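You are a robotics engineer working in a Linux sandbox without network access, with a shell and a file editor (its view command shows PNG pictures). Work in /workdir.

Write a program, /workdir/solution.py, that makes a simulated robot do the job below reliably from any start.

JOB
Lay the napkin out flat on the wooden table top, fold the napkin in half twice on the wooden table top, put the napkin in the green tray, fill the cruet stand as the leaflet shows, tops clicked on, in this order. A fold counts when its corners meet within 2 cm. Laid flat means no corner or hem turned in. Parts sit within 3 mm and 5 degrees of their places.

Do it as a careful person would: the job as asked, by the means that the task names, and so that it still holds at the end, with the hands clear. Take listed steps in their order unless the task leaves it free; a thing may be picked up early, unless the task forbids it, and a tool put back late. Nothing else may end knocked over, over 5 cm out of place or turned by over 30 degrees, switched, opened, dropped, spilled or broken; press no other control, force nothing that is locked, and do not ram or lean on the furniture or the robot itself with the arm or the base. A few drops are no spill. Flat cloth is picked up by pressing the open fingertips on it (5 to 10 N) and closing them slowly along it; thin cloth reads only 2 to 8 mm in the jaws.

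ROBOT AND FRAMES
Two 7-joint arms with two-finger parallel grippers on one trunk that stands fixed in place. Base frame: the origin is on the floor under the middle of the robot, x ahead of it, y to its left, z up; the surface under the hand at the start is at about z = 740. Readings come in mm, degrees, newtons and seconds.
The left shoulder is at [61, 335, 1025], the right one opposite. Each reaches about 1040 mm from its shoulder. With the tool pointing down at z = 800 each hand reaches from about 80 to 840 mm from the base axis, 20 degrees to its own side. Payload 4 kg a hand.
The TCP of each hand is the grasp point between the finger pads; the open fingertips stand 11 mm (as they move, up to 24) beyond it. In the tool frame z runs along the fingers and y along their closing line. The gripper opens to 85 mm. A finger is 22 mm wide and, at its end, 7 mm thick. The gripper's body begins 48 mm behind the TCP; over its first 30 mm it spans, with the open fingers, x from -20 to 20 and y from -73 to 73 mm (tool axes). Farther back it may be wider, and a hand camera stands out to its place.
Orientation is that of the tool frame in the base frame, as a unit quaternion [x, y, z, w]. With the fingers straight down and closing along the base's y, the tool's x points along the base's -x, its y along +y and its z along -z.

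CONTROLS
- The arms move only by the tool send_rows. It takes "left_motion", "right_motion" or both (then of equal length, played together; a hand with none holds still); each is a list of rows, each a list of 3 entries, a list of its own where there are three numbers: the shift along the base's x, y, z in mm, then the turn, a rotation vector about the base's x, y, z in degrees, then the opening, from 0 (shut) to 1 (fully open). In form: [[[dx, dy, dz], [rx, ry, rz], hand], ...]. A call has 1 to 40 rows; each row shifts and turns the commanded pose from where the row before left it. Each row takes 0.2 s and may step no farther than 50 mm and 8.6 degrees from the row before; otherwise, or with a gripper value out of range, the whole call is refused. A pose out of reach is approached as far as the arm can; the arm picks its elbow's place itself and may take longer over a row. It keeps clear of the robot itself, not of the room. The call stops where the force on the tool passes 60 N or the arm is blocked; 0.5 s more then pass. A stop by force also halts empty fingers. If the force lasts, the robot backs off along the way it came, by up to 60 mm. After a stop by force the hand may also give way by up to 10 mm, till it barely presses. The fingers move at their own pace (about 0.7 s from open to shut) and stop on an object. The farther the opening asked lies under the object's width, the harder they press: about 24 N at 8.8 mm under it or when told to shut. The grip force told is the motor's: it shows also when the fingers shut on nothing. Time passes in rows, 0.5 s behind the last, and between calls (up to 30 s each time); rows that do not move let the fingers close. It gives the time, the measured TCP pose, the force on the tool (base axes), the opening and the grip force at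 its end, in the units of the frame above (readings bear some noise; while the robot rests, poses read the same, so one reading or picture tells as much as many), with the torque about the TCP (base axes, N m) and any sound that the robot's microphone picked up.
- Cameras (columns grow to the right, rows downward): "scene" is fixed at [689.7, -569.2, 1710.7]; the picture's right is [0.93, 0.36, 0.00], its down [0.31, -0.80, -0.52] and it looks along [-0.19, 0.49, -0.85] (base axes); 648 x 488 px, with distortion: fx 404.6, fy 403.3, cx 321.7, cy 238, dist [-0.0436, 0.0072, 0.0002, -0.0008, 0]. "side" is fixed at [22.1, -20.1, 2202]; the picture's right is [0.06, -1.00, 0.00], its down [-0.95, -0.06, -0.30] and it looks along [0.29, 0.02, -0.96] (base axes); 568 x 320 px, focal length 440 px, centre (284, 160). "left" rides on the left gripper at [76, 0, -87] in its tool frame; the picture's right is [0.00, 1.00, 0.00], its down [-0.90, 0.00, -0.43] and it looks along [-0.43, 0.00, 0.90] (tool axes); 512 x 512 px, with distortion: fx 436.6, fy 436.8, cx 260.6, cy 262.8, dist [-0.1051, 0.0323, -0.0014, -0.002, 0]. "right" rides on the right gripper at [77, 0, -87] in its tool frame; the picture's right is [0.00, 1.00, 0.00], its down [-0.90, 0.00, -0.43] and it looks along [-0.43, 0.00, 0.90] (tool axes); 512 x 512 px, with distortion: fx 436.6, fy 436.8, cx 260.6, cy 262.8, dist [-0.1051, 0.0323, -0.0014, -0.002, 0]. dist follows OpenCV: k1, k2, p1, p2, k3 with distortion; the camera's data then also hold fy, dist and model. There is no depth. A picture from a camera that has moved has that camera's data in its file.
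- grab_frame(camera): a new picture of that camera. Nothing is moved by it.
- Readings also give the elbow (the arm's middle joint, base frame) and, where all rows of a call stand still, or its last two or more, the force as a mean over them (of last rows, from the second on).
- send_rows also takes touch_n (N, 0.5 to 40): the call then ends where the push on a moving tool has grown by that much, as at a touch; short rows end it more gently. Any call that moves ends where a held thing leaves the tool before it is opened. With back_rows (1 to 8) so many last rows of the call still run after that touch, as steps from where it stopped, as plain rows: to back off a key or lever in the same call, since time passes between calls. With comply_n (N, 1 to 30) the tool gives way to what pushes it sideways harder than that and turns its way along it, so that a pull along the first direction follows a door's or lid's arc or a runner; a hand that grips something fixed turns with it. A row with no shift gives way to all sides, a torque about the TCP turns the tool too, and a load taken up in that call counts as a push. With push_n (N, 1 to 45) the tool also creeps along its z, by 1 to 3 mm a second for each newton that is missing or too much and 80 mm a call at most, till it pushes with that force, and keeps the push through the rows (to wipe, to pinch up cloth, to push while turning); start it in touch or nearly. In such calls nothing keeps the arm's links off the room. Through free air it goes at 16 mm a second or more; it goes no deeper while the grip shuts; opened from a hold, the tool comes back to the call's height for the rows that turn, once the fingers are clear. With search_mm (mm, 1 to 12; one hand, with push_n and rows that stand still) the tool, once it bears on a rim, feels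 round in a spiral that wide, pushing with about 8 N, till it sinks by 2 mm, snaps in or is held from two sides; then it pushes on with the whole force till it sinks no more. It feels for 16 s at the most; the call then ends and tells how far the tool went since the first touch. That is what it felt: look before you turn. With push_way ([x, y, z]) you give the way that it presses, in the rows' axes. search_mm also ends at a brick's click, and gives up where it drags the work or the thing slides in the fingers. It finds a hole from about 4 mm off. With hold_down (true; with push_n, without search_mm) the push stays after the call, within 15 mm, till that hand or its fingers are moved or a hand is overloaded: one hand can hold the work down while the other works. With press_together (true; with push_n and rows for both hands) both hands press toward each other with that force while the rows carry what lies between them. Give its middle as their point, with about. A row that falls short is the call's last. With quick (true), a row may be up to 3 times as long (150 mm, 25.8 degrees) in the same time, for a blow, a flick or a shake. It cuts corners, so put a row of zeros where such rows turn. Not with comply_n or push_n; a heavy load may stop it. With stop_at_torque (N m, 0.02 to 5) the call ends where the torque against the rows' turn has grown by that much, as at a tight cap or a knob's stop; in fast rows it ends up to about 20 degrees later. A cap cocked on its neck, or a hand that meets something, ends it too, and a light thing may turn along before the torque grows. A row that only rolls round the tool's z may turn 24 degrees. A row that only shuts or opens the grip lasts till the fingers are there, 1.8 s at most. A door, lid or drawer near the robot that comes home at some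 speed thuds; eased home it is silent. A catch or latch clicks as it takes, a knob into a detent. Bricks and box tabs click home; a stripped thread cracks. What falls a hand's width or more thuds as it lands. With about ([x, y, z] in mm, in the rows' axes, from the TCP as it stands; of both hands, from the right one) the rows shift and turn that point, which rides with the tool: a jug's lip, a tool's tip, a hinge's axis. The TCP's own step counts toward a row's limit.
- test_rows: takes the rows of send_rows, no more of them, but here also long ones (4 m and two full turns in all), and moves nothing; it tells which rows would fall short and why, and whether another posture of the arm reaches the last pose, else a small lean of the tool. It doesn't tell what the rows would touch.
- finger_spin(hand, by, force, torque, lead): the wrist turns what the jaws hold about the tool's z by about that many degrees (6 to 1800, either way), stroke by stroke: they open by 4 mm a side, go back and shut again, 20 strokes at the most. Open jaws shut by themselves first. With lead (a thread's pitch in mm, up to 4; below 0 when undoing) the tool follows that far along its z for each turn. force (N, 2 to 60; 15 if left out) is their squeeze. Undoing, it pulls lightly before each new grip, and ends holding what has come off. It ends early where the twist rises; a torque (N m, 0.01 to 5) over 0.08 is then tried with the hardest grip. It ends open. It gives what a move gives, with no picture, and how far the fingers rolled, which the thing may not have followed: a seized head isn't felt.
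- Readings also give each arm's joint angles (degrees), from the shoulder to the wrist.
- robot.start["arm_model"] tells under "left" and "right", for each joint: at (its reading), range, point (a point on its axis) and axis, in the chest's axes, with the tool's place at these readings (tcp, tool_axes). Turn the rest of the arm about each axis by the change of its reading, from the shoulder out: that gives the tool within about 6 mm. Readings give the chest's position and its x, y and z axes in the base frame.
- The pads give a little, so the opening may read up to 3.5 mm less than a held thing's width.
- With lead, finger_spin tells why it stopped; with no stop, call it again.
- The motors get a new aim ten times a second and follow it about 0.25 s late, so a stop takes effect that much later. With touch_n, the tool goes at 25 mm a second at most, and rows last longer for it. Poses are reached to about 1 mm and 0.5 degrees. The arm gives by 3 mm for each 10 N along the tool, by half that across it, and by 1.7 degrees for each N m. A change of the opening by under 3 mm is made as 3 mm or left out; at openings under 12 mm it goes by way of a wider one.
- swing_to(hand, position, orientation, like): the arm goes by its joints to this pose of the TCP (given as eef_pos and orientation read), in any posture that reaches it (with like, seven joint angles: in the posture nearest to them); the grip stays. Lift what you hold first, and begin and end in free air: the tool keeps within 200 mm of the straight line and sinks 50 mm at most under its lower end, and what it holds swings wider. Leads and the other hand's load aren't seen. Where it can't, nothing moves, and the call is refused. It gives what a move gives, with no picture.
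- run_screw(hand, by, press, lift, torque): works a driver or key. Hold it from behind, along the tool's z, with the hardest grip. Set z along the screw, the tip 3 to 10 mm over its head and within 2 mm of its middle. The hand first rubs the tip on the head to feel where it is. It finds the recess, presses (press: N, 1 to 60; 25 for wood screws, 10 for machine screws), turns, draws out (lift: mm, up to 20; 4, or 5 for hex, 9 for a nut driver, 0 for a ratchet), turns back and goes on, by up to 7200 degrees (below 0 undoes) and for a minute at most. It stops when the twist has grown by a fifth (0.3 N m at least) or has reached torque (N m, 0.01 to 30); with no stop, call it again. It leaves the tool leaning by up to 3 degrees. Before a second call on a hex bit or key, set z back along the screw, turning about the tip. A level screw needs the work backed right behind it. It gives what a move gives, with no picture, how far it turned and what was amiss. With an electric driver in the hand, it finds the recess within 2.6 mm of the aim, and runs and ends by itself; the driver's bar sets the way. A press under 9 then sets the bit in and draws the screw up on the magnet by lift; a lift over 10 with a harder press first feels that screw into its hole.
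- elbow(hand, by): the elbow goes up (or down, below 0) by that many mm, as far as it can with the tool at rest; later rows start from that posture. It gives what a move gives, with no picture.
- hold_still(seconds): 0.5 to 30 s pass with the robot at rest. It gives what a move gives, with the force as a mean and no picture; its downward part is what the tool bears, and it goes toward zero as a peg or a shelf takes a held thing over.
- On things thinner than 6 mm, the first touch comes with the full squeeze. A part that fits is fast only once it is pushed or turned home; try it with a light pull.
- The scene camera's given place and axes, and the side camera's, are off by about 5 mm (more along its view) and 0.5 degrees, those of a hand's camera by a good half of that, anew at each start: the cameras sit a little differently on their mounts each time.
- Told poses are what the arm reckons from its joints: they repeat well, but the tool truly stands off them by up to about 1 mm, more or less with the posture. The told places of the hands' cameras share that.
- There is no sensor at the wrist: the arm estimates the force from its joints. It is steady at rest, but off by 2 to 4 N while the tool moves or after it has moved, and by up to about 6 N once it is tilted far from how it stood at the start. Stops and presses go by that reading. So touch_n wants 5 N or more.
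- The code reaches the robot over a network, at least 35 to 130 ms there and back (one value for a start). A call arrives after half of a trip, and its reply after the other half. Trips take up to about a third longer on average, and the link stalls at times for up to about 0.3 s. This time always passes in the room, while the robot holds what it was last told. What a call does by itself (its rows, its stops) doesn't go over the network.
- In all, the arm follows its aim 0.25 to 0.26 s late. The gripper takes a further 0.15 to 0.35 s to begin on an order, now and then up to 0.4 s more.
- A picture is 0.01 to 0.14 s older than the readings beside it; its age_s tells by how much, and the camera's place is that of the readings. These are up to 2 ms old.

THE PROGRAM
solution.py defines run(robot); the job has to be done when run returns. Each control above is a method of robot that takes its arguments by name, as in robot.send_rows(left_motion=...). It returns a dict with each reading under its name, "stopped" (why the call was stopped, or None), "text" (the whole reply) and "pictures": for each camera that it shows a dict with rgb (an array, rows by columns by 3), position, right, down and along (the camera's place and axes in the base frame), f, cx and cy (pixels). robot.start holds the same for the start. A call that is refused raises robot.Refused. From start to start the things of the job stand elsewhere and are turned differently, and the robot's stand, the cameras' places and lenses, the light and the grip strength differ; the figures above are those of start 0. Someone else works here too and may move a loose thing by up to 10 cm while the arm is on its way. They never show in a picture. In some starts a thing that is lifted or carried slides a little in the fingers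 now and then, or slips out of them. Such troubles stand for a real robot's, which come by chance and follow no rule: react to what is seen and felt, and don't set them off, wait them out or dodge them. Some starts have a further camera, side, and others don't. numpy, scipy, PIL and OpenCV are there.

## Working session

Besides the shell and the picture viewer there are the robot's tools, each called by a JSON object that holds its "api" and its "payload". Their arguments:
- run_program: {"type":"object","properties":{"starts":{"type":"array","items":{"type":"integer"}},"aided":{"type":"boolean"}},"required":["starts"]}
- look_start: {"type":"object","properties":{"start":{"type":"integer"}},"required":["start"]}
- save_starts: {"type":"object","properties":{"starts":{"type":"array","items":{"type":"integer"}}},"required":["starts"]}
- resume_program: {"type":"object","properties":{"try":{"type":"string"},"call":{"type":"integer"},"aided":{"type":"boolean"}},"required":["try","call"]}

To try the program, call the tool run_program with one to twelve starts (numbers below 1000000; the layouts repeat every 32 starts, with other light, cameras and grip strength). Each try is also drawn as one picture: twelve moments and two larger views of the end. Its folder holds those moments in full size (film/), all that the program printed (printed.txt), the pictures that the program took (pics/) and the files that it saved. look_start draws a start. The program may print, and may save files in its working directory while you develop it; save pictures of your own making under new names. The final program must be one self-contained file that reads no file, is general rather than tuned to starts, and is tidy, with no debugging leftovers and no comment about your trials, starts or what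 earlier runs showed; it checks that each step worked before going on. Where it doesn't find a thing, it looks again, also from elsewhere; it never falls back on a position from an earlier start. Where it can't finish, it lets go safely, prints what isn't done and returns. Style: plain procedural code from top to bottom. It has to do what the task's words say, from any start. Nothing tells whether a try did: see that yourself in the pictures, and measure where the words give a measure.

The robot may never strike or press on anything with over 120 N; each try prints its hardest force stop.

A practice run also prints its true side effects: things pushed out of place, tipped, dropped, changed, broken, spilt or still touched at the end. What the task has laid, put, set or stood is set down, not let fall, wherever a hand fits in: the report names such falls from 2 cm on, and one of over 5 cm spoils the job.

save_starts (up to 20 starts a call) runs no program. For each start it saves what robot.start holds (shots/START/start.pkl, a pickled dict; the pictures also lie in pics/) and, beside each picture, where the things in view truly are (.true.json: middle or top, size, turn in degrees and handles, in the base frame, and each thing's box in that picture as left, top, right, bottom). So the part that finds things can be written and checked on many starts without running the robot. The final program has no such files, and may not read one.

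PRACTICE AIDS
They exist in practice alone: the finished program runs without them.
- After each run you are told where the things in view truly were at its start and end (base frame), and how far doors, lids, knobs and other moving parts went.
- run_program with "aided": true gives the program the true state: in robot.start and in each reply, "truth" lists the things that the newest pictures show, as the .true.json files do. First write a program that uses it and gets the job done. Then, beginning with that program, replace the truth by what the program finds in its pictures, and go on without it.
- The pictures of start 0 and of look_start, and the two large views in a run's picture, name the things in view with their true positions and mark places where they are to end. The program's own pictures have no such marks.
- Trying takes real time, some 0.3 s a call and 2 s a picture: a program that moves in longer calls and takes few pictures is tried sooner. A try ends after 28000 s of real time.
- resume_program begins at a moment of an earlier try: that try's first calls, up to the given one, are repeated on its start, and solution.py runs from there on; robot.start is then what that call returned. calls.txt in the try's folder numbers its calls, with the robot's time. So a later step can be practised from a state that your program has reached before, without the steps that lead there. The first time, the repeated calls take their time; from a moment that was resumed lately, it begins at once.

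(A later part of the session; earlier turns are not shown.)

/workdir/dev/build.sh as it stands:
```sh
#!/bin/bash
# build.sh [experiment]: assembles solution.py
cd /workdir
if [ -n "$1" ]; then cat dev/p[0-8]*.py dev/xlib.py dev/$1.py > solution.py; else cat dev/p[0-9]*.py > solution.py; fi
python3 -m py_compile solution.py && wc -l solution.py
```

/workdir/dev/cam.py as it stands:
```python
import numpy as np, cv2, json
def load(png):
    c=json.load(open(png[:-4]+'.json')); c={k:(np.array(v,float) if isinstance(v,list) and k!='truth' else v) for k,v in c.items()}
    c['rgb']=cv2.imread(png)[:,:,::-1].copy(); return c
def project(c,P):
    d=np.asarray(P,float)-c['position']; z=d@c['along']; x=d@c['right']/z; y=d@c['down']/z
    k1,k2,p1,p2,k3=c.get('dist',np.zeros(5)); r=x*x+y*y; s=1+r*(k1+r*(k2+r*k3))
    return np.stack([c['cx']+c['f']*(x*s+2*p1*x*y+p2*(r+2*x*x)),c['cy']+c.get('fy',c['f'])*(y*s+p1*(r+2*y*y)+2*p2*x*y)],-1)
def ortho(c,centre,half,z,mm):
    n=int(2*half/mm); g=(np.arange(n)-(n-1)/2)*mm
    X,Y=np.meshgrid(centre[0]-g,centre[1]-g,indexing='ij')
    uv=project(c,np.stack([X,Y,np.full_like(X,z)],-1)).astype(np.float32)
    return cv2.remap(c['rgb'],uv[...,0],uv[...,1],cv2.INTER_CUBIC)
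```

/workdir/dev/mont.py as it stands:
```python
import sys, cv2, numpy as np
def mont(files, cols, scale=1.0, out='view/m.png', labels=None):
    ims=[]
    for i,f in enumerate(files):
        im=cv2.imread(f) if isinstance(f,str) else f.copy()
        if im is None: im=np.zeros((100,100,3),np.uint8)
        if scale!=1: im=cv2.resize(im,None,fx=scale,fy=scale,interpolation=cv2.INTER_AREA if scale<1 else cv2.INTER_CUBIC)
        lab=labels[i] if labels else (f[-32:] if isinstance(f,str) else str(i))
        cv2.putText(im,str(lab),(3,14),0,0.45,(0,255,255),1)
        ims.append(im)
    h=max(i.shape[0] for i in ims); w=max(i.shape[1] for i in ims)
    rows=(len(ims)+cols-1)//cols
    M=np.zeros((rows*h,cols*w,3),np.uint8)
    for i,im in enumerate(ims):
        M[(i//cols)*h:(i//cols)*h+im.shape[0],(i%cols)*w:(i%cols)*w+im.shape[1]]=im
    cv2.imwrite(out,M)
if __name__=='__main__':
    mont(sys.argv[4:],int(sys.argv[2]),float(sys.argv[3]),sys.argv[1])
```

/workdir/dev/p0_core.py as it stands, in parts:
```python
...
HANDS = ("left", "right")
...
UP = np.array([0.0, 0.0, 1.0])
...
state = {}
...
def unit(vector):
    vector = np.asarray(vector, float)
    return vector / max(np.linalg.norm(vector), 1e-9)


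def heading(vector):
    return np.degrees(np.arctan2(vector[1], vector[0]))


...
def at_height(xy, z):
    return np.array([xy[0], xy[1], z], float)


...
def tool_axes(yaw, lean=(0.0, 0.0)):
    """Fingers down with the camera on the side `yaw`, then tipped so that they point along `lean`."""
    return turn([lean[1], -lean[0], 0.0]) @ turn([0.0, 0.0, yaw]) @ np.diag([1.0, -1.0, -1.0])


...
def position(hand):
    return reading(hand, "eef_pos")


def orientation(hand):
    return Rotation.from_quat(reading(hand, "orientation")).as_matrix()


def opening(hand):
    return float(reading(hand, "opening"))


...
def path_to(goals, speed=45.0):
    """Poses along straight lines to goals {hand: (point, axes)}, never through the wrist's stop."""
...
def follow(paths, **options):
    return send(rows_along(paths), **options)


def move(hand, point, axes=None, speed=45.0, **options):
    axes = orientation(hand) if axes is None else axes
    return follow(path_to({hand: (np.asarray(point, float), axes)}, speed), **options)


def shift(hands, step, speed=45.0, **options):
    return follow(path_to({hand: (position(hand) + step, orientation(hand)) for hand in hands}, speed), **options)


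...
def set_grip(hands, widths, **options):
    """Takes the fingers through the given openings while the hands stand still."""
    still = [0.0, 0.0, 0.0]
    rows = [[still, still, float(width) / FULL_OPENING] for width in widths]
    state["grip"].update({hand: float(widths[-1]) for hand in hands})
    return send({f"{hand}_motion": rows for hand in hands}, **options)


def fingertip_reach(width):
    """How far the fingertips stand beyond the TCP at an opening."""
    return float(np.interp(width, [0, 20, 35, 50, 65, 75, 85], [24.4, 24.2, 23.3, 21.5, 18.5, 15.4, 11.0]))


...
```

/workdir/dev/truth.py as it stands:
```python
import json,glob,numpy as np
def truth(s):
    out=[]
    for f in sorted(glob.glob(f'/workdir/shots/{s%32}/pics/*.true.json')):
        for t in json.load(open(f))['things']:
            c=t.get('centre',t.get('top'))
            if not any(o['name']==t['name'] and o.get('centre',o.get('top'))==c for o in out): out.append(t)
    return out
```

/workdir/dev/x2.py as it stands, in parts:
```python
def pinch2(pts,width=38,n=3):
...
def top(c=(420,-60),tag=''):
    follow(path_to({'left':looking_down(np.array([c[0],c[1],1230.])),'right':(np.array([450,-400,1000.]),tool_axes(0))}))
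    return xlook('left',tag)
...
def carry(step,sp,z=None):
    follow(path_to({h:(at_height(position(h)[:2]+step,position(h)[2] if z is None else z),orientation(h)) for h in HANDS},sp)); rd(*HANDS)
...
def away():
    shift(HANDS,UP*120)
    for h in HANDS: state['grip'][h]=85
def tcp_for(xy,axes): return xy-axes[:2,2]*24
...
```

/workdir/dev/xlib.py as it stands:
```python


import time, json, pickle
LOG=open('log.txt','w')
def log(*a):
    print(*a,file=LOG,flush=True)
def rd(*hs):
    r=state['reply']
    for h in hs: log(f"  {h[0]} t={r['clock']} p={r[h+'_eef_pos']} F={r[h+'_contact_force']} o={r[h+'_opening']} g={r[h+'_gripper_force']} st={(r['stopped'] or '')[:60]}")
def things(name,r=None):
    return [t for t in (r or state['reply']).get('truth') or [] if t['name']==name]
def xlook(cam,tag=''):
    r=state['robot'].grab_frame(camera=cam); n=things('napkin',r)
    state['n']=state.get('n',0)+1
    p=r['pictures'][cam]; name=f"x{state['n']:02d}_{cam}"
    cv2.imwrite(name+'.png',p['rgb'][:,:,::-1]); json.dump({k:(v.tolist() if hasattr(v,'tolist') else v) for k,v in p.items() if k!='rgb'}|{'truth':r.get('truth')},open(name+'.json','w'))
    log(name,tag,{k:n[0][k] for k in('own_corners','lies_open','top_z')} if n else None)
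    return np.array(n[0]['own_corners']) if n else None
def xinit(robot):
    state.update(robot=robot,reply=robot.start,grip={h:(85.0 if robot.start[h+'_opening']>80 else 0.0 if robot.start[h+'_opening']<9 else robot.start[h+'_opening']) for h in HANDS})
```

View /workdir/view/a.png

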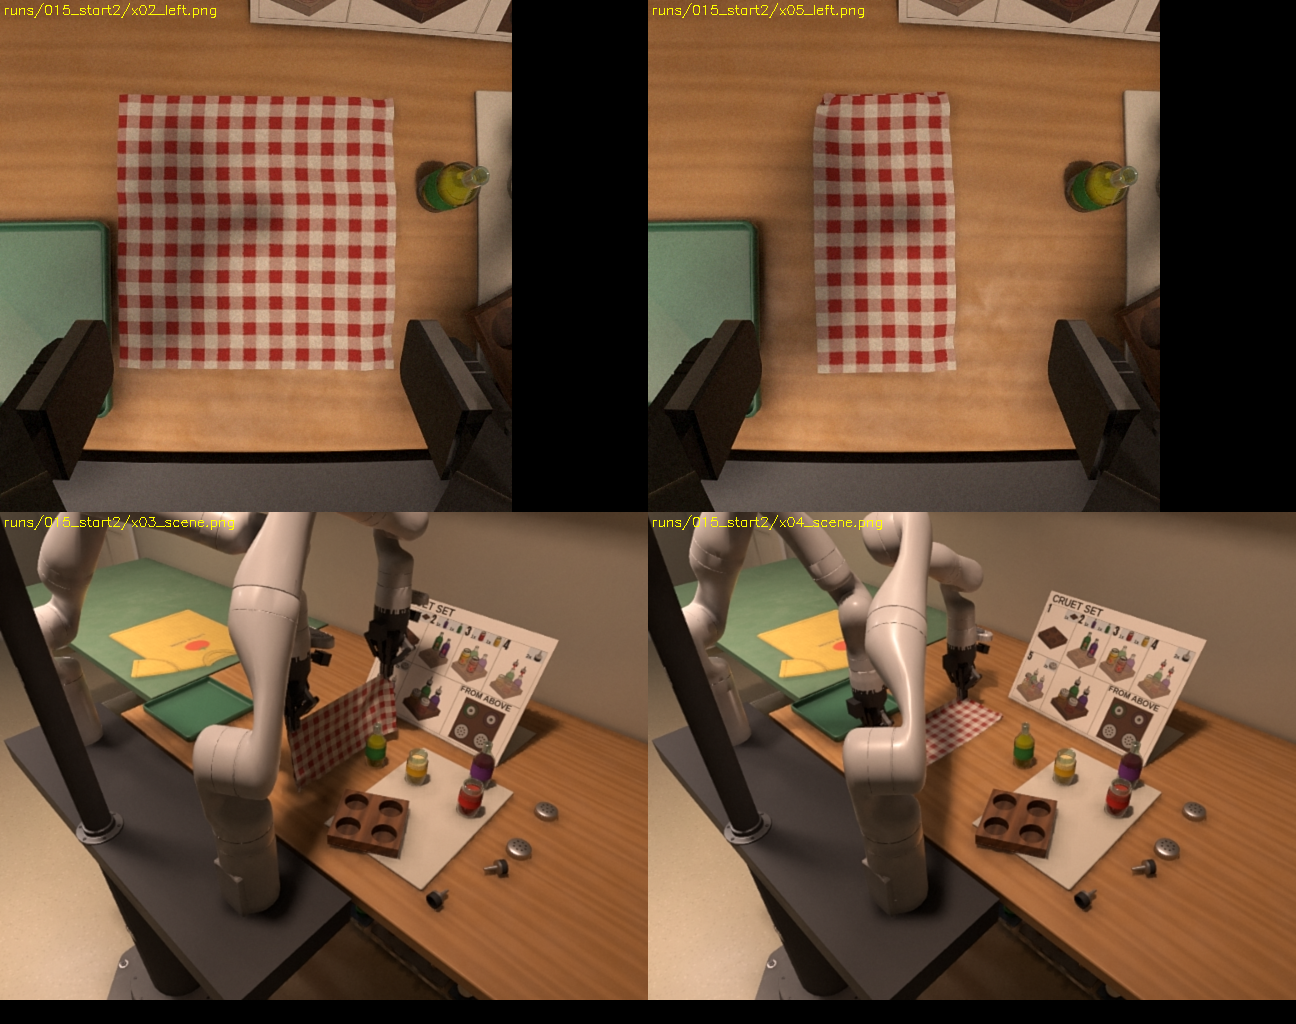

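```bash
cd /workdir
tail -3 runs/015_start2/calls.txt
cat >> dev/xcloth.py <<'E'
def lay(step,z0,z1,n=20):
    P={h:position(h) for h in HANDS}
    follow({h:[(at_height(P[h][:2]+step*t,z1+(z0-z1)*(1-t**1.6)),orientation(h)) for t in np.linspace(0,1,n+1)] for h in HANDS}); rd(*HANDS)
E
cat dev/xcloth.py > dev/x2.py; cat >> dev/x2.py <<'E'
def run(robot):
    xinit(robot)
    C=xlook('left')[:,:2]
    move('left',[400,100,1000],tool_axes(0))
    a=(C[3]+C[0])/2; b=(C[1]+C[2])/2; e=unit(b-a); d=np.array([-e[1],e[0]]); yaw=heading(d); m=(a+b)/2
    A={'left':tool_axes(yaw,-d*12),'right':tool_axes(yaw-180,d*12)}
    pinch2({'left':(tcp_for(m+d*130,A['left']),A['left']),'right':(tcp_for(m+d*20,A['right']),A['right'])},42,5)
    carry(-e*30,20,930); carry(-e*115,25,925); xlook('scene','hang'); lay(e*230,905,773); xlook('scene','laid')
    set_grip(HANDS,[12,24]); away(); C=top((400,-60),'fold2')[:,:2]
    move('left',[400,100,1000],tool_axes(0))
    c=C.mean(0)
    A={'left':tool_axes(yaw-90,-d*15),'right':tool_axes(yaw-90,d*15)}
    A={'left':tool_axes(yaw,-d*12),'right':tool_axes(yaw-180,d*12)}
    pinch2({'left':(tcp_for(c+d*130+e*30,A['left']),A['left']),'right':(tcp_for(c+d*20+e*30,A['right']),A['right'])},42,5)
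    carry(e*30,20,940); xlook('scene','hang')
    T=np.array([332,219.]); carry(T+[120,0]-(position('left')+position('right'))[:2]/2,30); lay(np.array([-180,0]),895,778)
    set_grip(HANDS,[12,24]); away(); C=top((340,200),'tray')[:,:2]
E
dev/build.sh x2
```

```text
91 174.8 s send_rows
92 178.3 s send_rows
93 178.4 s grab_frame
283 solution.py
```

{"api": "resume_program", "payload": {"try": "015_start2", "call": 93, "aided": true}}

```text
start 2: the program ran to its end; ended at 244 s after 30 calls; force stops 0; side effects: none; picture: runs/016_start2/film.png
truly, at the start (base frame, mm): napkin middle [413.0, -124.0, 754.0], its own corners [[389.0, -79.0, 741.0], [450.0, -66.0, 788.0], [554.0, -162.0, 741.0], [339.0, -196.0, 741.0]], 35% lying open; wooden table top top [585.0, -285.0, 740.0], turned -90.0 degrees; napkin tray top [332.0, 219.0, 745.0], turned -90.0 degrees; cruet stand middle [308.0, -381.0, 761.0], turned 27.0 degrees; oil cruet middle [474.0, -260.0, 794.0], turned 125.0 degrees; vinegar cruet middle [566.0, -471.0, 802.0], turned -141.0 degrees; cheese shaker middle [482.0, -365.0, 784.0], turned 81.0 degrees; chili shaker middle [475.0, -497.0, 784.0], turned 147.0 degrees; pourer middle [262.0, -571.0, 753.0], turned -100.0 degrees; pourer middle [379.0, -608.0, 753.0], turned 142.0 degrees; shaker top middle [454.0, -619.0, 748.0], turned 133.0 degrees; shaker top middle [585.0, -614.0, 748.0], turned -24.0 degrees; white serving board middle [425.0, -425.0, 744.0], turned -90.0 degrees; green tray middle [332.0, 219.0, 751.0], turned -90.0 degrees; cruet leaflet middle [756.0, -264.0, 873.0], turned -93.0 degrees
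truly, at the end (base frame, mm): napkin middle [375.0, 214.0, 761.0], its own corners [[257.0, 154.0, 746.0], [494.0, 132.0, 741.0], [467.0, 116.0, 745.0], [363.0, 213.0, 746.0]], 31% lying open; wooden table top top [585.0, -285.0, 740.0], turned -90.0 degrees; napkin tray top [332.0, 219.0, 745.0], turned -90.0 degrees; cruet stand middle [308.0, -381.0, 761.0], turned 27.0 degrees; oil cruet middle [474.0, -260.0, 794.0], turned 125.0 degrees; vinegar cruet middle [566.0, -471.0, 802.0], turned -141.0 degrees; cheese shaker middle [482.0, -365.0, 784.0], turned 81.0 degrees; chili shaker middle [475.0, -497.0, 784.0], turned 147.0 degrees; pourer middle [262.0, -571.0, 753.0], turned -100.0 degrees; pourer middle [379.0, -608.0, 753.0], turned 142.0 degrees; shaker top middle [454.0, -619.0, 748.0], turned 133.0 degrees; shaker top middle [585.0, -614.0, 748.0], turned -24.0 degrees; white serving board middle [425.0, -425.0, 744.0], turned -90.0 degrees; cruet leaflet middle [756.0, -264.0, 873.0], turned -93.0 degrees; green tray middle [332.0, 219.0, 751.0], turned -90.0 degrees
```

```bash
cd /workdir; R=$(ls -d runs/* | tail -1); cat $R/log.txt | cut -c1-200; python3 dev/mont.py view/a.png 3 0.8 $R/x0[2-9]*.png
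```

```text
x01_left  {'own_corners': [[273.0, -113.0, 742.0], [584.0, -103.0, 753.0], [591.0, -102.0, 741.0], [275.0, -112.0, 741.0]], 'lies_open': 0.52, 'top_z': 754.0}
  l t=187.9 p=[427.3, 25.6, 764.7] F=[-0.1, 2.7, 8.9] o=42.9 g=1.2 st=
  r t=187.9 p=[431.2, -90.2, 765.1] F=[-1.9, -1.7, 8.1] o=42.2 g=1.1 st=
  l t=191.3 p=[428.5, 24.4, 767.1] F=[2.3, -1.1, 7.9] o=1.9 g=34.2 st=
  r t=191.3 p=[430.9, -89.6, 767.1] F=[-1.1, -1.1, 6.8] o=2.6 g=33.7 st=
  l t=192.9 p=[426.5, 25.1, 774.7] F=[2.1, -1.8, -3.0] o=1.9 g=34.2 st=
  r t=192.9 p=[430.2, -91.2, 775.4] F=[-1.7, 1.3, -0.6] o=2.6 g=33.3 st=
  l t=195.2 p=[396.8, 24.9, 930.0] F=[1.7, -1.8, -2.3] o=1.9 g=34.1 st=
  r t=195.2 p=[400.5, -91.8, 930.4] F=[1.8, 1.5, -1.7] o=2.6 g=33.5 st=
  l t=196.7 p=[282.2, 21.2, 925.2] F=[1.6, -2.4, -1.7] o=1.9 g=33.5 st=
  r t=196.7 p=[286.3, -95.4, 924.9] F=[-0.2, 0.2, 0.5] o=2.6 g=33.8 st=
x02_scene hang {'own_corners': [[265.0, -103.0, 765.0], [314.0, -109.0, 770.0], [266.0, -111.0, 758.0], [265.0, -102.0, 758.0]], 'lies_open': 0.09, 'top_z': 916.0}
  l t=201.5 p=[513.2, 28.9, 773.6] F=[-1.1, -3.8, 1.8] o=1.9 g=33.2 st=
  r t=201.5 p=[515.6, -86.6, 772.6] F=[0.4, 1.4, 0.5] o=2.6 g=33.6 st=
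x03_scene laid {'own_corners': [[378.0, -106.0, 743.0], [405.0, -120.0, 741.0], [382.0, -112.0, 742.0], [376.0, -105.0, 742.0]], 'lies_open': 0.25, 'top_z': 765.0}
x04_left fold2 {'own_corners': [[378.0, -110.0, 743.0], [406.0, -122.0, 741.0], [382.0, -114.0, 742.0], [376.0, -109.0, 742.0]], 'lies_open': 0.25, 'top_z': 769.0}
  l t=218.1 p=[411.0, 20.2, 765.5] F=[-0.1, 2.1, 8.0] o=42.2 g=0.5 st=
  r t=218.1 p=[414.7, -96.5, 766.4] F=[-0.1, -3.2, 7.2] o=42.9 g=1.0 st=
  l t=225.6 p=[410.8, 19.6, 767.5] F=[-2.2, 1.3, 7.3] o=6.4 g=5.6 st=
  r t=225.6 p=[416.0, -96.6, 768.4] F=[-0.9, -1.5, 6.2] o=1.9 g=29.5 st=
  l t=227.0 p=[410.4, 20.2, 776.1] F=[1.4, -1.2, -2.2] o=2.6 g=33.8 st=
  r t=227.0 p=[414.1, -96.7, 777.0] F=[-1.1, -0.2, -0.1] o=1.9 g=29.1 st=
  l t=229.5 p=[441.0, 21.1, 940.1] F=[1.2, -1.0, -1.0] o=2.6 g=33.9 st=
  r t=229.5 p=[443.9, -96.3, 939.8] F=[0.2, -0.1, 0.2] o=1.9 g=29.0 st=
x05_scene hang {'own_corners': [[430.0, -96.0, 889.0], [407.0, -120.0, 741.0], [384.0, -115.0, 744.0], [417.0, -22.0, 836.0]], 'lies_open': 0.18, 'top_z': 935.0}
  l t=232.7 p=[450.1, 277.5, 940.2] F=[2.0, -0.9, -0.6] o=2.6 g=33.6 st=
  r t=232.7 p=[454.0, 159.7, 941.0] F=[-0.3, -0.5, -0.5] o=1.9 g=29.3 st=
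  l t=237.8 p=[295.1, 277.9, 801.9] F=[1.0, 0.3, 0.3] o=2.6 g=33.7 st=
  r t=237.8 p=[292.4, 161.3, 795.8] F=[-1.3, -1.1, 1.0] o=1.9 g=29.1 st=
x06_left tray {'own_corners': [[257.0, 154.0, 746.0], [494.0, 132.0, 741.0], [467.0, 116.0, 745.0], [363.0, 213.0, 746.0]], 'lies_open': 0.31, 'top_z': 786.0}
```

View /workdir/view/a.png

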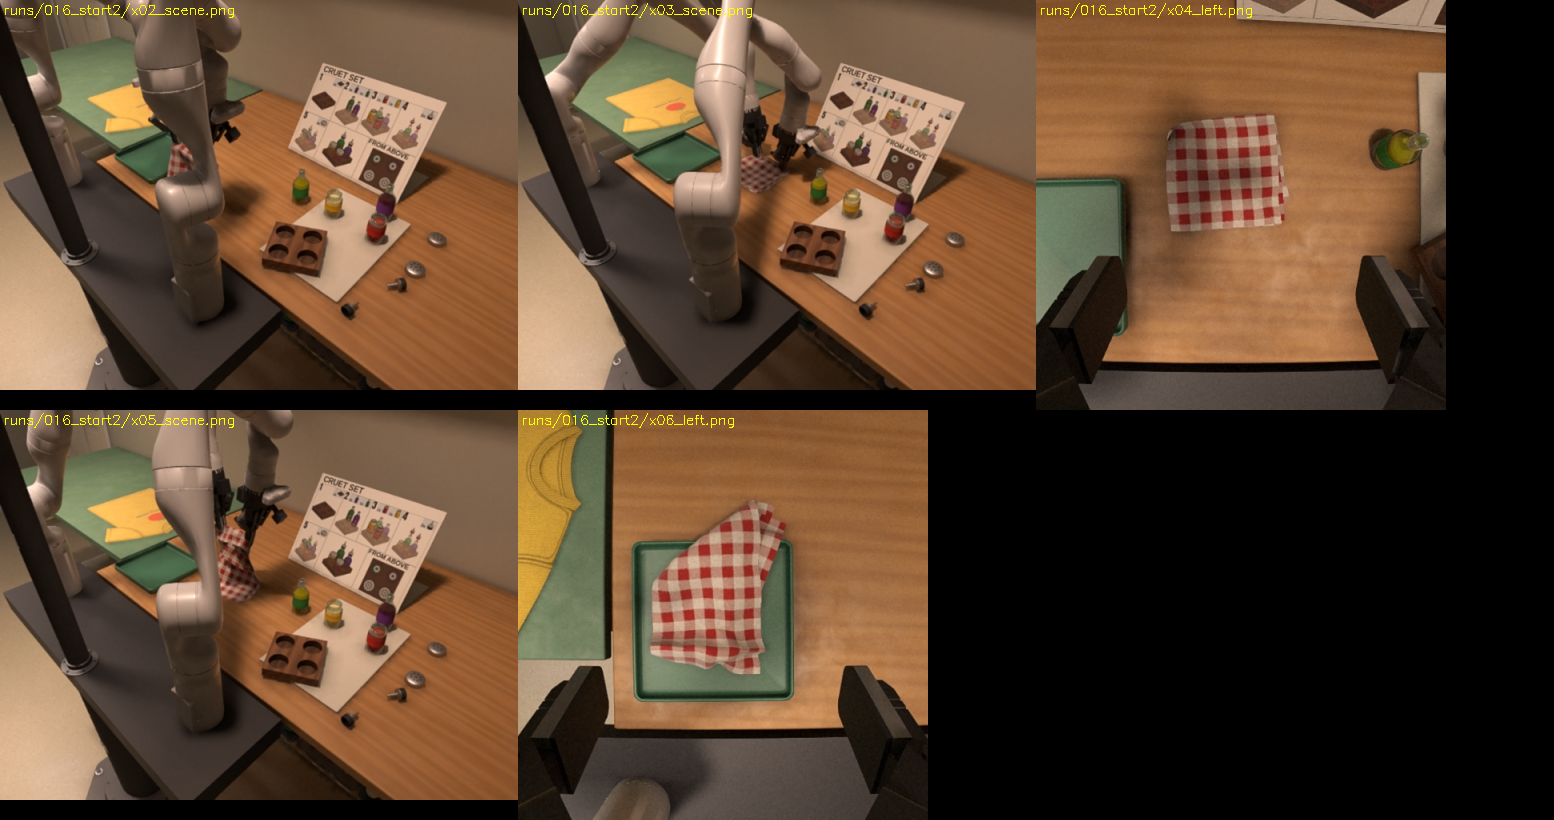

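```bash
cd /workdir
grep -n grab runs/016_start2/calls.txt | tail -12 | tr '\n' ';'
cat dev/xcloth.py > dev/x2.py; cat >> dev/x2.py <<'E'
def trial(P,width,press,n,hold):
    hs=list(P)
    for h in hs: state['grip'][h]=width
    follow(path_to({h:(at_height(p[0],800),p[1]) for h,p in P.items()}))
    follow(path_to({h:(at_height(p[0],748+fingertip_reach(width)),p[1]) for h,p in P.items()},30))
    set_grip(hs,[width]*6,push_n=press)
    set_grip(hs,list(np.linspace(width,0,n+1)[1:]),push_n=hold)
    shift(hs,UP*8,10); set_grip(hs,[0])
    log('trial',width,press,n,hold,[opening(h) for h in hs])
    set_grip(hs,[0]*4,push_n=5); set_grip(hs,list(np.linspace(0,width+4,4)[1:]),push_n=7); shift(hs,UP*30)
def run(robot):
    xinit(robot)
    C=xlook('left')[:,:2]
    move('left',[350,100,1000],tool_axes(0))
    a=C[0]; b=C[1]; e=unit(b-a); d=np.array([-e[1],e[0]]); yaw=heading(d)
    for k,(w,p,n,hd,ins) in enumerate([(42,8,5,7,20),(42,20,5,20,20),(42,4,5,3,20),(60,8,6,7,20),(42,8,1,7,20),(42,8,5,7,8),(42,8,5,7,40),(42,8,12,7,20),(60,20,6,20,12),(30,12,4,12,20)]):
        s=45+(k%4)*7
        trial({'left':(a+e*s+d*ins,tool_axes(yaw)),'right':(a+e*(s+205)+d*ins,tool_axes(yaw))},w,p,n,hd)
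    away(); top((400,-60),'end')
E
dev/build.sh x2
```

```text
60:60 117.9 s grab_frame;61:61 117.9 s grab_frame;77:77 142.7 s grab_frame;87:87 166.6 s grab_frame;89:89 171.4 s grab_frame;93:93 178.4 s grab_frame;94:94 178.4 s grab_frame;103:103 196.8 s grab_frame;105:105 201.5 s grab_frame;109:109 209.0 s grab_frame;117:117 229.6 s grab_frame;123:123 244.5 s grab_frame;285 solution.py
```

{"api": "resume_program", "payload": {"try": "015_start2", "call": 93, "aided": true}}

```text
start 2: the program ran to its end; ended at 353 s after 95 calls; force stops 0; side effects: none; picture: runs/017_start2/film.png
truly, at the start (base frame, mm): napkin middle [413.0, -124.0, 754.0], its own corners [[389.0, -79.0, 741.0], [450.0, -66.0, 788.0], [554.0, -162.0, 741.0], [339.0, -196.0, 741.0]], 35% lying open; wooden table top top [585.0, -285.0, 740.0], turned -90.0 degrees; napkin tray top [332.0, 219.0, 745.0], turned -90.0 degrees; cruet stand middle [308.0, -381.0, 761.0], turned 27.0 degrees; oil cruet middle [474.0, -260.0, 794.0], turned 125.0 degrees; vinegar cruet middle [566.0, -471.0, 802.0], turned -141.0 degrees; cheese shaker middle [482.0, -365.0, 784.0], turned 81.0 degrees; chili shaker middle [475.0, -497.0, 784.0], turned 147.0 degrees; pourer middle [262.0, -571.0, 753.0], turned -100.0 degrees; pourer middle [379.0, -608.0, 753.0], turned 142.0 degrees; shaker top middle [454.0, -619.0, 748.0], turned 133.0 degrees; shaker top middle [585.0, -614.0, 748.0], turned -24.0 degrees; white serving board middle [425.0, -425.0, 744.0], turned -90.0 degrees; green tray middle [332.0, 219.0, 751.0], turned -90.0 degrees; cruet leaflet middle [756.0, -264.0, 873.0], turned -93.0 degrees
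truly, at the end (base frame, mm): napkin middle [457.0, -52.0, 743.0], its own corners [[326.0, -137.0, 755.0], [607.0, -108.0, 753.0], [605.0, -117.0, 741.0], [340.0, -148.0, 741.0]], 47% lying open; wooden table top top [585.0, -285.0, 740.0], turned -90.0 degrees; napkin tray top [332.0, 219.0, 745.0], turned -90.0 degrees; cruet stand middle [308.0, -381.0, 761.0], turned 27.0 degrees; oil cruet middle [474.0, -260.0, 794.0], turned 125.0 degrees; vinegar cruet middle [566.0, -471.0, 802.0], turned -141.0 degrees; cheese shaker middle [482.0, -365.0, 784.0], turned 81.0 degrees; chili shaker middle [475.0, -497.0, 784.0], turned 147.0 degrees; pourer middle [262.0, -571.0, 753.0], turned -100.0 degrees; pourer middle [379.0, -608.0, 753.0], turned 142.0 degrees; shaker top middle [454.0, -619.0, 748.0], turned 133.0 degrees; shaker top middle [585.0, -614.0, 748.0], turned -24.0 degrees; white serving board middle [425.0, -425.0, 744.0], turned -90.0 degrees; cruet leaflet middle [756.0, -264.0, 873.0], turned -93.0 degrees
```

```bash
cd /workdir; R=$(ls -d runs/* | tail -1); cat $R/log.txt | cut -c1-200; python3 dev/mont.py view/a.png 3 1 $R/x0[1-9]*.png
```

```text
x01_left  {'own_corners': [[273.0, -113.0, 742.0], [584.0, -103.0, 753.0], [591.0, -102.0, 741.0], [275.0, -112.0, 741.0]], 'lies_open': 0.52, 'top_z': 754.0}
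trial 42 8 5 7 [0.0, 1.9]
trial 42 20 5 20 [8.0, 1.9]
trial 42 4 5 3 [0.0, 3.2]
trial 60 8 6 7 [3.2, 3.8]
trial 42 8 1 7 [1.6, 9.9]
trial 42 8 5 7 [0.0, 3.8]
trial 42 8 5 7 [1.9, 6.4]
trial 42 8 12 7 [2.9, 1.9]
trial 60 20 6 20 [6.1, 2.9]
trial 30 12 4 12 [1.6, 1.6]
x02_left end {'own_corners': [[326.0, -137.0, 755.0], [607.0, -108.0, 753.0], [605.0, -117.0, 741.0], [340.0, -148.0, 741.0]], 'lies_open': 0.47, 'top_z': 757.0}
```

View /workdir/view/a.png

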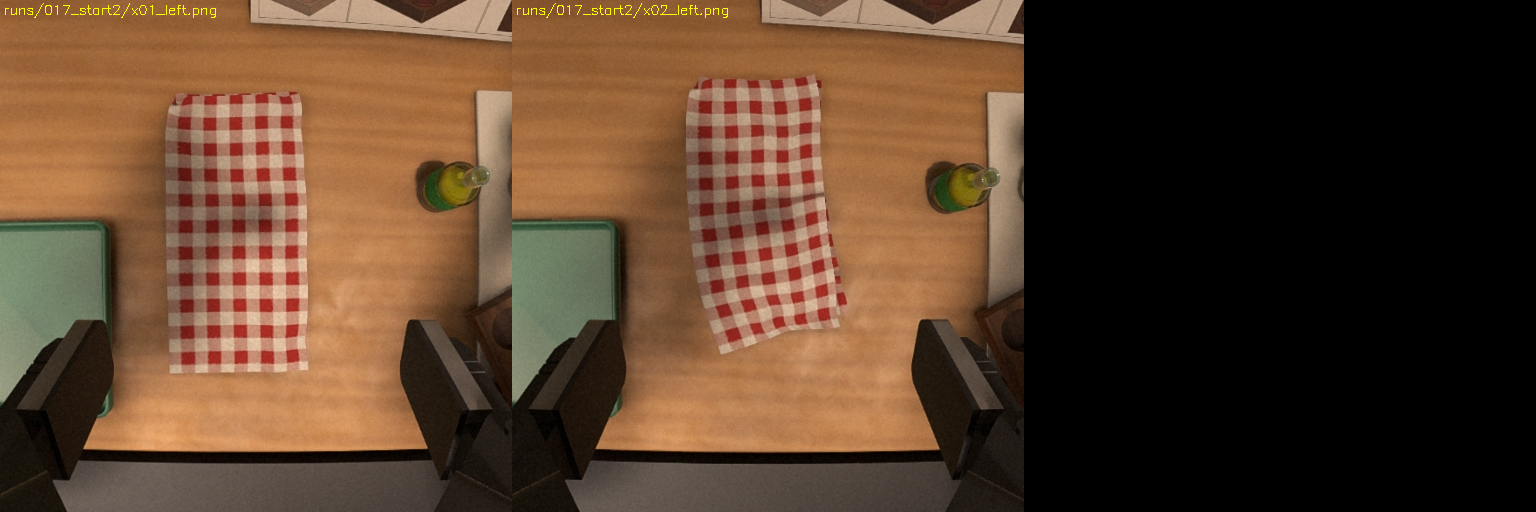

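```bash
cd /workdir
cat dev/xcloth.py > dev/x2.py; cat >> dev/x2.py <<'E'
def run(robot):
    xinit(robot)
    t0=time.time()
    r=robot.grab_frame(camera='left'); n=things('napkin',r)[0]; C=np.array(n['own_corners'])[:,:2]
    L=['left']
    if n['lies_open']<0.4:
        c=np.array([455.,-35.]); w=80
        state['grip']['left']=w
        move('left',at_height(c,800),tool_axes(90)); move('left',at_height(c,762),speed=20)
        set_grip(L,[w]*5,push_n=8); rd('left')
        set_grip(L,list(np.linspace(w,0,9)[1:]),push_n=8); rd('left')
        shift(L,UP*50,15); rd('left'); xlook('scene','up50'); shift(L,UP*50,25); xlook('left','up100')
        move('left',[332,219,850]); move('left',[332,219,780],speed=20); rd('left')
        set_grip(L,[0]*5,push_n=5); set_grip(L,list(np.linspace(0,85,7)[1:]),push_n=6); rd('left')
        shift(L,UP*100); top((340,200),'tray')
    else:
        R=['right']; state['grip']['right']=0; state['grip']['left']=0
        dr=unit(C[1]-C[3]); dl=unit(C[2]-C[0])
        P={'left':(C[2],dl),'right':(C[1],dr)}
        move('left',[450,150,1000],tool_axes(0))
        follow(path_to({h:(at_height(p-d*50,800),tool_axes(heading(d)+(90 if h=='right' else -90))) for h,(p,d) in P.items()}))
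        follow(path_to({h:(at_height(p-d*50,771),orientation(h)) for h,(p,d) in P.items()},15))
        follow(path_to({h:(at_height(p-d*10,768),orientation(h)) for h,(p,d) in P.items()},10))
        set_grip(HANDS,[0]*10,push_n=20); rd(*HANDS)
        away(); top((400,-60),'pressed')
    log('real',t0,time.time())
E
dev/build.sh x2
```

```text
292 solution.py
```

{"api": "resume_program", "payload": {"try": "016_start2", "call": 109, "aided": true}}

```text
start 2: the program ran to its end; ended at 234 s after 16 calls; force stops 0; side effects: none; picture: runs/018_start2/film.png
truly, at the start (base frame, mm): napkin middle [413.0, -124.0, 754.0], its own corners [[389.0, -79.0, 741.0], [450.0, -66.0, 788.0], [554.0, -162.0, 741.0], [339.0, -196.0, 741.0]], 35% lying open; wooden table top top [585.0, -285.0, 740.0], turned -90.0 degrees; napkin tray top [332.0, 219.0, 745.0], turned -90.0 degrees; cruet stand middle [308.0, -381.0, 761.0], turned 27.0 degrees; oil cruet middle [474.0, -260.0, 794.0], turned 125.0 degrees; vinegar cruet middle [566.0, -471.0, 802.0], turned -141.0 degrees; cheese shaker middle [482.0, -365.0, 784.0], turned 81.0 degrees; chili shaker middle [475.0, -497.0, 784.0], turned 147.0 degrees; pourer middle [262.0, -571.0, 753.0], turned -100.0 degrees; pourer middle [379.0, -608.0, 753.0], turned 142.0 degrees; shaker top middle [454.0, -619.0, 748.0], turned 133.0 degrees; shaker top middle [585.0, -614.0, 748.0], turned -24.0 degrees; white serving board middle [425.0, -425.0, 744.0], turned -90.0 degrees; green tray middle [332.0, 219.0, 751.0], turned -90.0 degrees; cruet leaflet middle [756.0, -264.0, 873.0], turned -93.0 degrees
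truly, at the end (base frame, mm): napkin middle [326.0, 218.0, 758.0], its own corners [[252.0, 151.0, 746.0], [314.0, 142.0, 746.0], [303.0, 146.0, 746.0], [298.0, 153.0, 745.0]], 22% lying open; wooden table top top [585.0, -285.0, 740.0], turned -90.0 degrees; napkin tray top [332.0, 219.0, 745.0], turned -90.0 degrees; cruet stand middle [308.0, -381.0, 761.0], turned 27.0 degrees; oil cruet middle [474.0, -260.0, 794.0], turned 125.0 degrees; vinegar cruet middle [566.0, -471.0, 802.0], turned -141.0 degrees; cheese shaker middle [482.0, -365.0, 784.0], turned 81.0 degrees; chili shaker middle [475.0, -497.0, 784.0], turned 147.0 degrees; pourer middle [262.0, -571.0, 753.0], turned -100.0 degrees; pourer middle [379.0, -608.0, 753.0], turned 142.0 degrees; shaker top middle [454.0, -619.0, 748.0], turned 133.0 degrees; shaker top middle [585.0, -614.0, 748.0], turned -24.0 degrees; white serving board middle [425.0, -425.0, 744.0], turned -90.0 degrees; cruet leaflet middle [756.0, -264.0, 873.0], turned -93.0 degrees; green tray middle [332.0, 219.0, 751.0], turned -90.0 degrees
```

{"api": "resume_program", "payload": {"try": "015_start2", "call": 77, "aided": true}}

```text
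start 2: the program ran to its end; ended at 157 s after 9 calls; force stops 0; side effects: none; picture: runs/019_start2/film.png
truly, at the start (base frame, mm): napkin middle [413.0, -124.0, 754.0], its own corners [[389.0, -79.0, 741.0], [450.0, -66.0, 788.0], [554.0, -162.0, 741.0], [339.0, -196.0, 741.0]], 35% lying open; wooden table top top [585.0, -285.0, 740.0], turned -90.0 degrees; napkin tray top [332.0, 219.0, 745.0], turned -90.0 degrees; cruet stand middle [308.0, -381.0, 761.0], turned 27.0 degrees; oil cruet middle [474.0, -260.0, 794.0], turned 125.0 degrees; vinegar cruet middle [566.0, -471.0, 802.0], turned -141.0 degrees; cheese shaker middle [482.0, -365.0, 784.0], turned 81.0 degrees; chili shaker middle [475.0, -497.0, 784.0], turned 147.0 degrees; pourer middle [262.0, -571.0, 753.0], turned -100.0 degrees; pourer middle [379.0, -608.0, 753.0], turned 142.0 degrees; shaker top middle [454.0, -619.0, 748.0], turned 133.0 degrees; shaker top middle [585.0, -614.0, 748.0], turned -24.0 degrees; white serving board middle [425.0, -425.0, 744.0], turned -90.0 degrees; green tray middle [332.0, 219.0, 751.0], turned -90.0 degrees; cruet leaflet middle [756.0, -264.0, 873.0], turned -93.0 degrees
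truly, at the end (base frame, mm): napkin middle [430.0, -55.0, 741.0], its own corners [[273.0, -212.0, 742.0], [582.0, -211.0, 750.0], [587.0, 99.0, 750.0], [275.0, 103.0, 741.0]], 98% lying open; wooden table top top [585.0, -285.0, 740.0], turned -90.0 degrees; napkin tray top [332.0, 219.0, 745.0], turned -90.0 degrees; cruet stand middle [308.0, -381.0, 761.0], turned 27.0 degrees; oil cruet middle [474.0, -260.0, 794.0], turned 125.0 degrees; vinegar cruet middle [566.0, -471.0, 802.0], turned -141.0 degrees; cheese shaker middle [482.0, -365.0, 784.0], turned 81.0 degrees; chili shaker middle [475.0, -497.0, 784.0], turned 147.0 degrees; pourer middle [262.0, -571.0, 753.0], turned -100.0 degrees; pourer middle [379.0, -608.0, 753.0], turned 142.0 degrees; shaker top middle [454.0, -619.0, 748.0], turned 133.0 degrees; shaker top middle [585.0, -614.0, 748.0], turned -24.0 degrees; white serving board middle [425.0, -425.0, 744.0], turned -90.0 degrees; cruet leaflet middle [756.0, -264.0, 873.0], turned -93.0 degrees
```

```bash
cd /workdir; for R in $(ls -d runs/* | tail -2); do cat $R/log.txt | cut -c1-200; done; python3 dev/mont.py view/a.png 4 0.8 runs/018*/x0[1-9]*.png runs/019*/x0[1-9]*.png
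```

```text
  l t=214.8 p=[456.1, -34.8, 754.8] F=[0.6, 1.9, 7.3] o=80.6 g=2.2 st=
  l t=219.2 p=[456.4, -36.4, 766.5] F=[0.0, 0.9, 7.8] o=6.7 g=19.8 st=
  l t=220.5 p=[455.1, -34.7, 811.6] F=[0.8, 0.7, -1.5] o=6.1 g=17.1 st=
x01_scene up50 {'own_corners': [[431.0, -105.0, 747.0], [450.0, -107.0, 745.0], [432.0, -109.0, 743.0], [432.0, -105.0, 742.0]], 'lies_open': 0.1, 'top_z': 825.0}
x02_left up100 {'own_corners': [[433.0, -106.0, 796.0], [452.0, -106.0, 794.0], [436.0, -107.0, 789.0], [436.0, -106.0, 791.0]], 'lies_open': 0.1, 'top_z': 875.0}
  l t=225.1 p=[332.3, 218.7, 779.0] F=[2.5, -0.5, 2.6] o=6.1 g=17.3 st=
  l t=229.8 p=[331.9, 218.7, 758.8] F=[0.4, 0.5, 2.2] o=85.1 g=0.6 st=
x03_left tray {'own_corners': [[252.0, 151.0, 746.0], [314.0, 142.0, 746.0], [303.0, 146.0, 746.0], [298.0, 153.0, 745.0]], 'lies_open': 0.22, 'top_z': 785.0}
real 1798294729.070024 1798294834.9422653
  l t=152.6 p=[580.2, 91.0, 765.0] F=[-5.6, 1.7, 20.7] o=0.0 g=27.3 st=
  r t=152.6 p=[576.8, -202.7, 764.7] F=[-3.2, -2.4, 20.1] o=0.0 g=27.1 st=
x01_left pressed {'own_corners': [[273.0, -212.0, 742.0], [582.0, -211.0, 750.0], [587.0, 99.0, 750.0], [275.0, 103.0, 741.0]], 'lies_open': 0.98, 'top_z': 750.0}
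real 1798294924.57818 1798294951.145602
```

View /workdir/view/a.png

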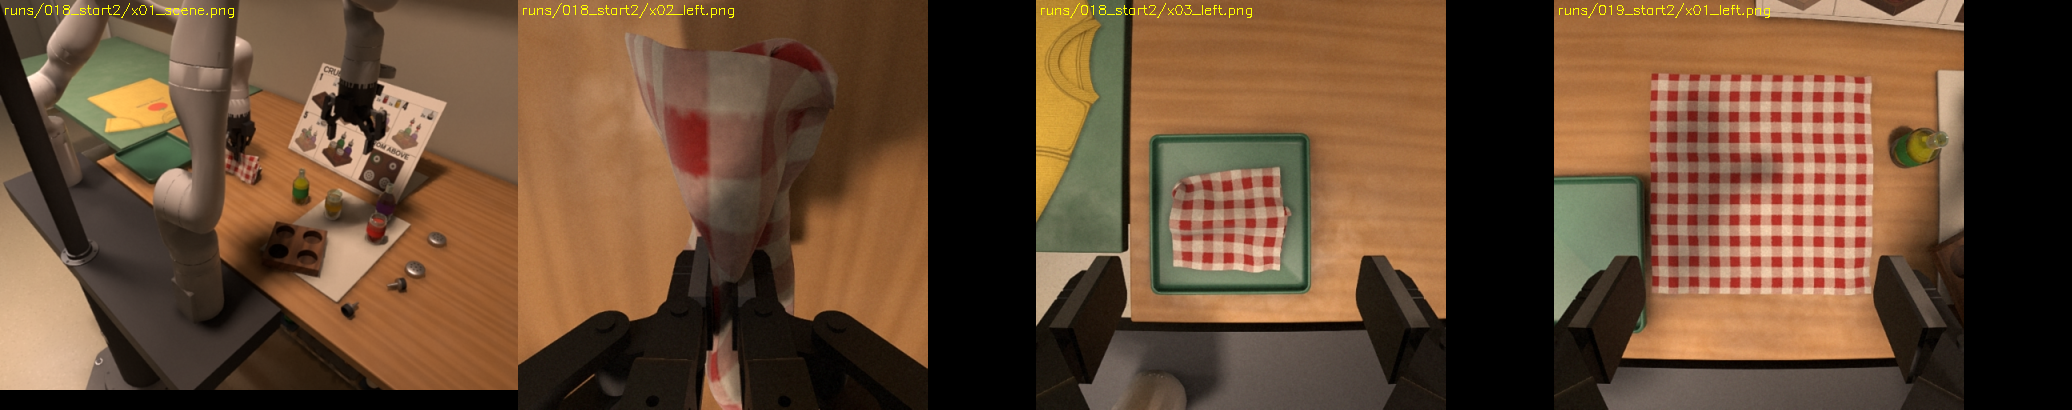

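```bash
cd /workdir
python3 - <<'E'
import sys,json,numpy as np,cv2
sys.path.insert(0,'dev')
from truth import truth
from cam import *
from mont import mont
print([t for t in truth(0) if 'leaflet' in t['name']])
L=[]
for s in range(32):
    c=load(f'shots/{s}/pics/000_scene.png')
    t=[t for t in truth(s) if 'leaflet' in t['name']]
    if not t: L.append(np.zeros((190,260,3),np.uint8)); continue
    t=t[0]; a=np.radians(t['turn_deg'] if 'turn_deg' in t else t['turn']); r=np.array([np.cos(a),np.sin(a),0]); b=np.array([-r[1],r[0],0])
    up=np.array([0,0,1])*np.cos(np.radians(27))+b*np.sin(np.radians(27))
    U,V=np.meshgrid(np.linspace(-215,215,260),np.linspace(155,-160,190))
    P=np.array(t['centre'])+U[...,None]*r+V[...,None]*up
    uv=project(c,P).astype(np.float32); L.append(cv2.remap(c['rgb'],uv[...,0],uv[...,1],cv2.INTER_CUBIC)[:,:,::-1].copy())
mont(L,7,1,'view/a.png')
E
```

```text
[{'name': 'cruet leaflet', 'centre': [796.0, -44.0, 873.0], 'size': [420.0, 193.0, 265.0], 'yaw': -90.0, 'tilt': 0, 'foot_top_z': [740.0, 1005.0], 'box': [-9, 372, 339, 531]}]Traceback (most recent call last):
  File "<stdin>", line 12, in <module>
KeyError: 'turn'
```

```bash
cd /workdir; python3 - <<'E'
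import sys,json,numpy as np,cv2
sys.path.insert(0,'dev')
from truth import truth
from cam import *
from mont import mont
for t in truth(0): print({k:v for k,v in t.items() if k not in('box',)})
L=[]
for s in range(32):
    c=load(f'shots/{s}/pics/000_scene.png')
    t=[t for t in truth(s) if 'leaflet' in t['name']]
    if not t: L.append(np.zeros((190,260,3),np.uint8)); continue
    t=t[0]; a=np.radians(t['yaw']); r=np.array([np.cos(a),np.sin(a),0]); b=np.array([-r[1],r[0],0])
    up=np.array([0,0,1])*np.cos(np.radians(34))+b*np.sin(np.radians(34))
    U,V=np.meshgrid(np.linspace(-215,215,260),np.linspace(160,-165,190))
    P=np.array(t['centre'])+U[...,None]*r+V[...,None]*up
    uv=project(c,P).astype(np.float32); L.append(cv2.remap(c['rgb'],uv[...,0],uv[...,1],cv2.INTER_CUBIC)[:,:,::-1].copy())
mont(L,7,1,'view/a.png')
E
```

```text
{'name': 'napkin', 'centre': [419.0, 5.0, 757.0], 'corners': [[340.0, -84.0, 747.0], [488.0, -89.0, 750.0], [559.0, 19.0, 741.0], [372.0, 92.0, 750.0]], 'top_z': 798.0, 'own_corners': [[390.0, 35.0, 741.0], [473.0, 78.0, 761.0], [559.0, 19.0, 741.0], [340.0, -84.0, 747.0]], 'lies_open': 0.32}
{'name': 'wooden table top', 'top': [635.0, -135.0, 740.0], 'size': [1280.0, 800.0], 'yaw': -90.0}
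{'name': 'napkin tray', 'top': [421.0, 302.0, 745.0], 'size': [210.0, 210.0], 'yaw': -91.0}
{'name': 'cruet stand', 'centre': [383.0, -164.0, 761.0], 'size': [132.0, 132.0, 26.0], 'yaw': 135.0, 'tilt': 0, 'foot_top_z': [748.0, 774.0]}
{'name': 'oil cruet', 'centre': [570.0, -203.0, 802.0], 'size': [45.0, 45.0, 108.0], 'yaw': -18.0, 'tilt': 0, 'foot_top_z': [748.0, 856.0]}
{'name': 'vinegar cruet', 'centre': [731.0, -324.0, 762.0], 'size': [45.0, 45.0, 108.0], 'yaw': 91.0, 'tilt': 90, 'foot_top_z': [731.0, 793.0]}
{'name': 'cheese shaker', 'centre': [594.0, -105.0, 776.0], 'size': [45.0, 45.0, 72.0], 'yaw': -71.0, 'tilt': 0, 'foot_top_z': [740.0, 812.0]}
{'name': 'chili shaker', 'centre': [527.0, -275.0, 784.0], 'size': [45.0, 45.0, 72.0], 'yaw': -90.0, 'tilt': 0, 'foot_top_z': [748.0, 820.0]}
{'name': 'pourer', 'centre': [403.0, -418.0, 750.0], 'size': [26.0, 26.0, 40.0], 'yaw': -135.0, 'tilt': 114, 'foot_top_z': [725.0, 775.0]}
{'name': 'pourer', 'centre': [420.0, -472.0, 753.0], 'size': [26.0, 26.0, 40.0], 'yaw': -115.0, 'tilt': 90, 'foot_top_z': [740.0, 766.0]}
{'name': 'shaker top', 'centre': [510.0, -357.0, 756.0], 'size': [45.0, 45.0, 16.0], 'yaw': -90.0, 'tilt': 0, 'foot_top_z': [748.0, 764.0]}
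{'name': 'shaker top', 'centre': [528.0, -486.0, 748.0], 'size': [45.0, 45.0, 16.0], 'yaw': 5.0, 'tilt': 0, 'foot_top_z': [740.0, 756.0]}
{'name': 'white serving board', 'centre': [475.0, -275.0, 744.0], 'size': [230.0, 340.0, 8.0], 'yaw': -90.0, 'tilt': 0, 'foot_top_z': [740.0, 748.0]}
{'name': 'green tray', 'centre': [421.0, 302.0, 751.0], 'size': [220.0, 220.0, 22.0], 'yaw': -91.0, 'tilt': 0, 'foot_top_z': [740.0, 762.0]}
{'name': 'cruet leaflet', 'centre': [796.0, -44.0, 873.0], 'size': [420.0, 193.0, 265.0], 'yaw': -90.0, 'tilt': 0, 'foot_top_z': [740.0, 1005.0]}
```

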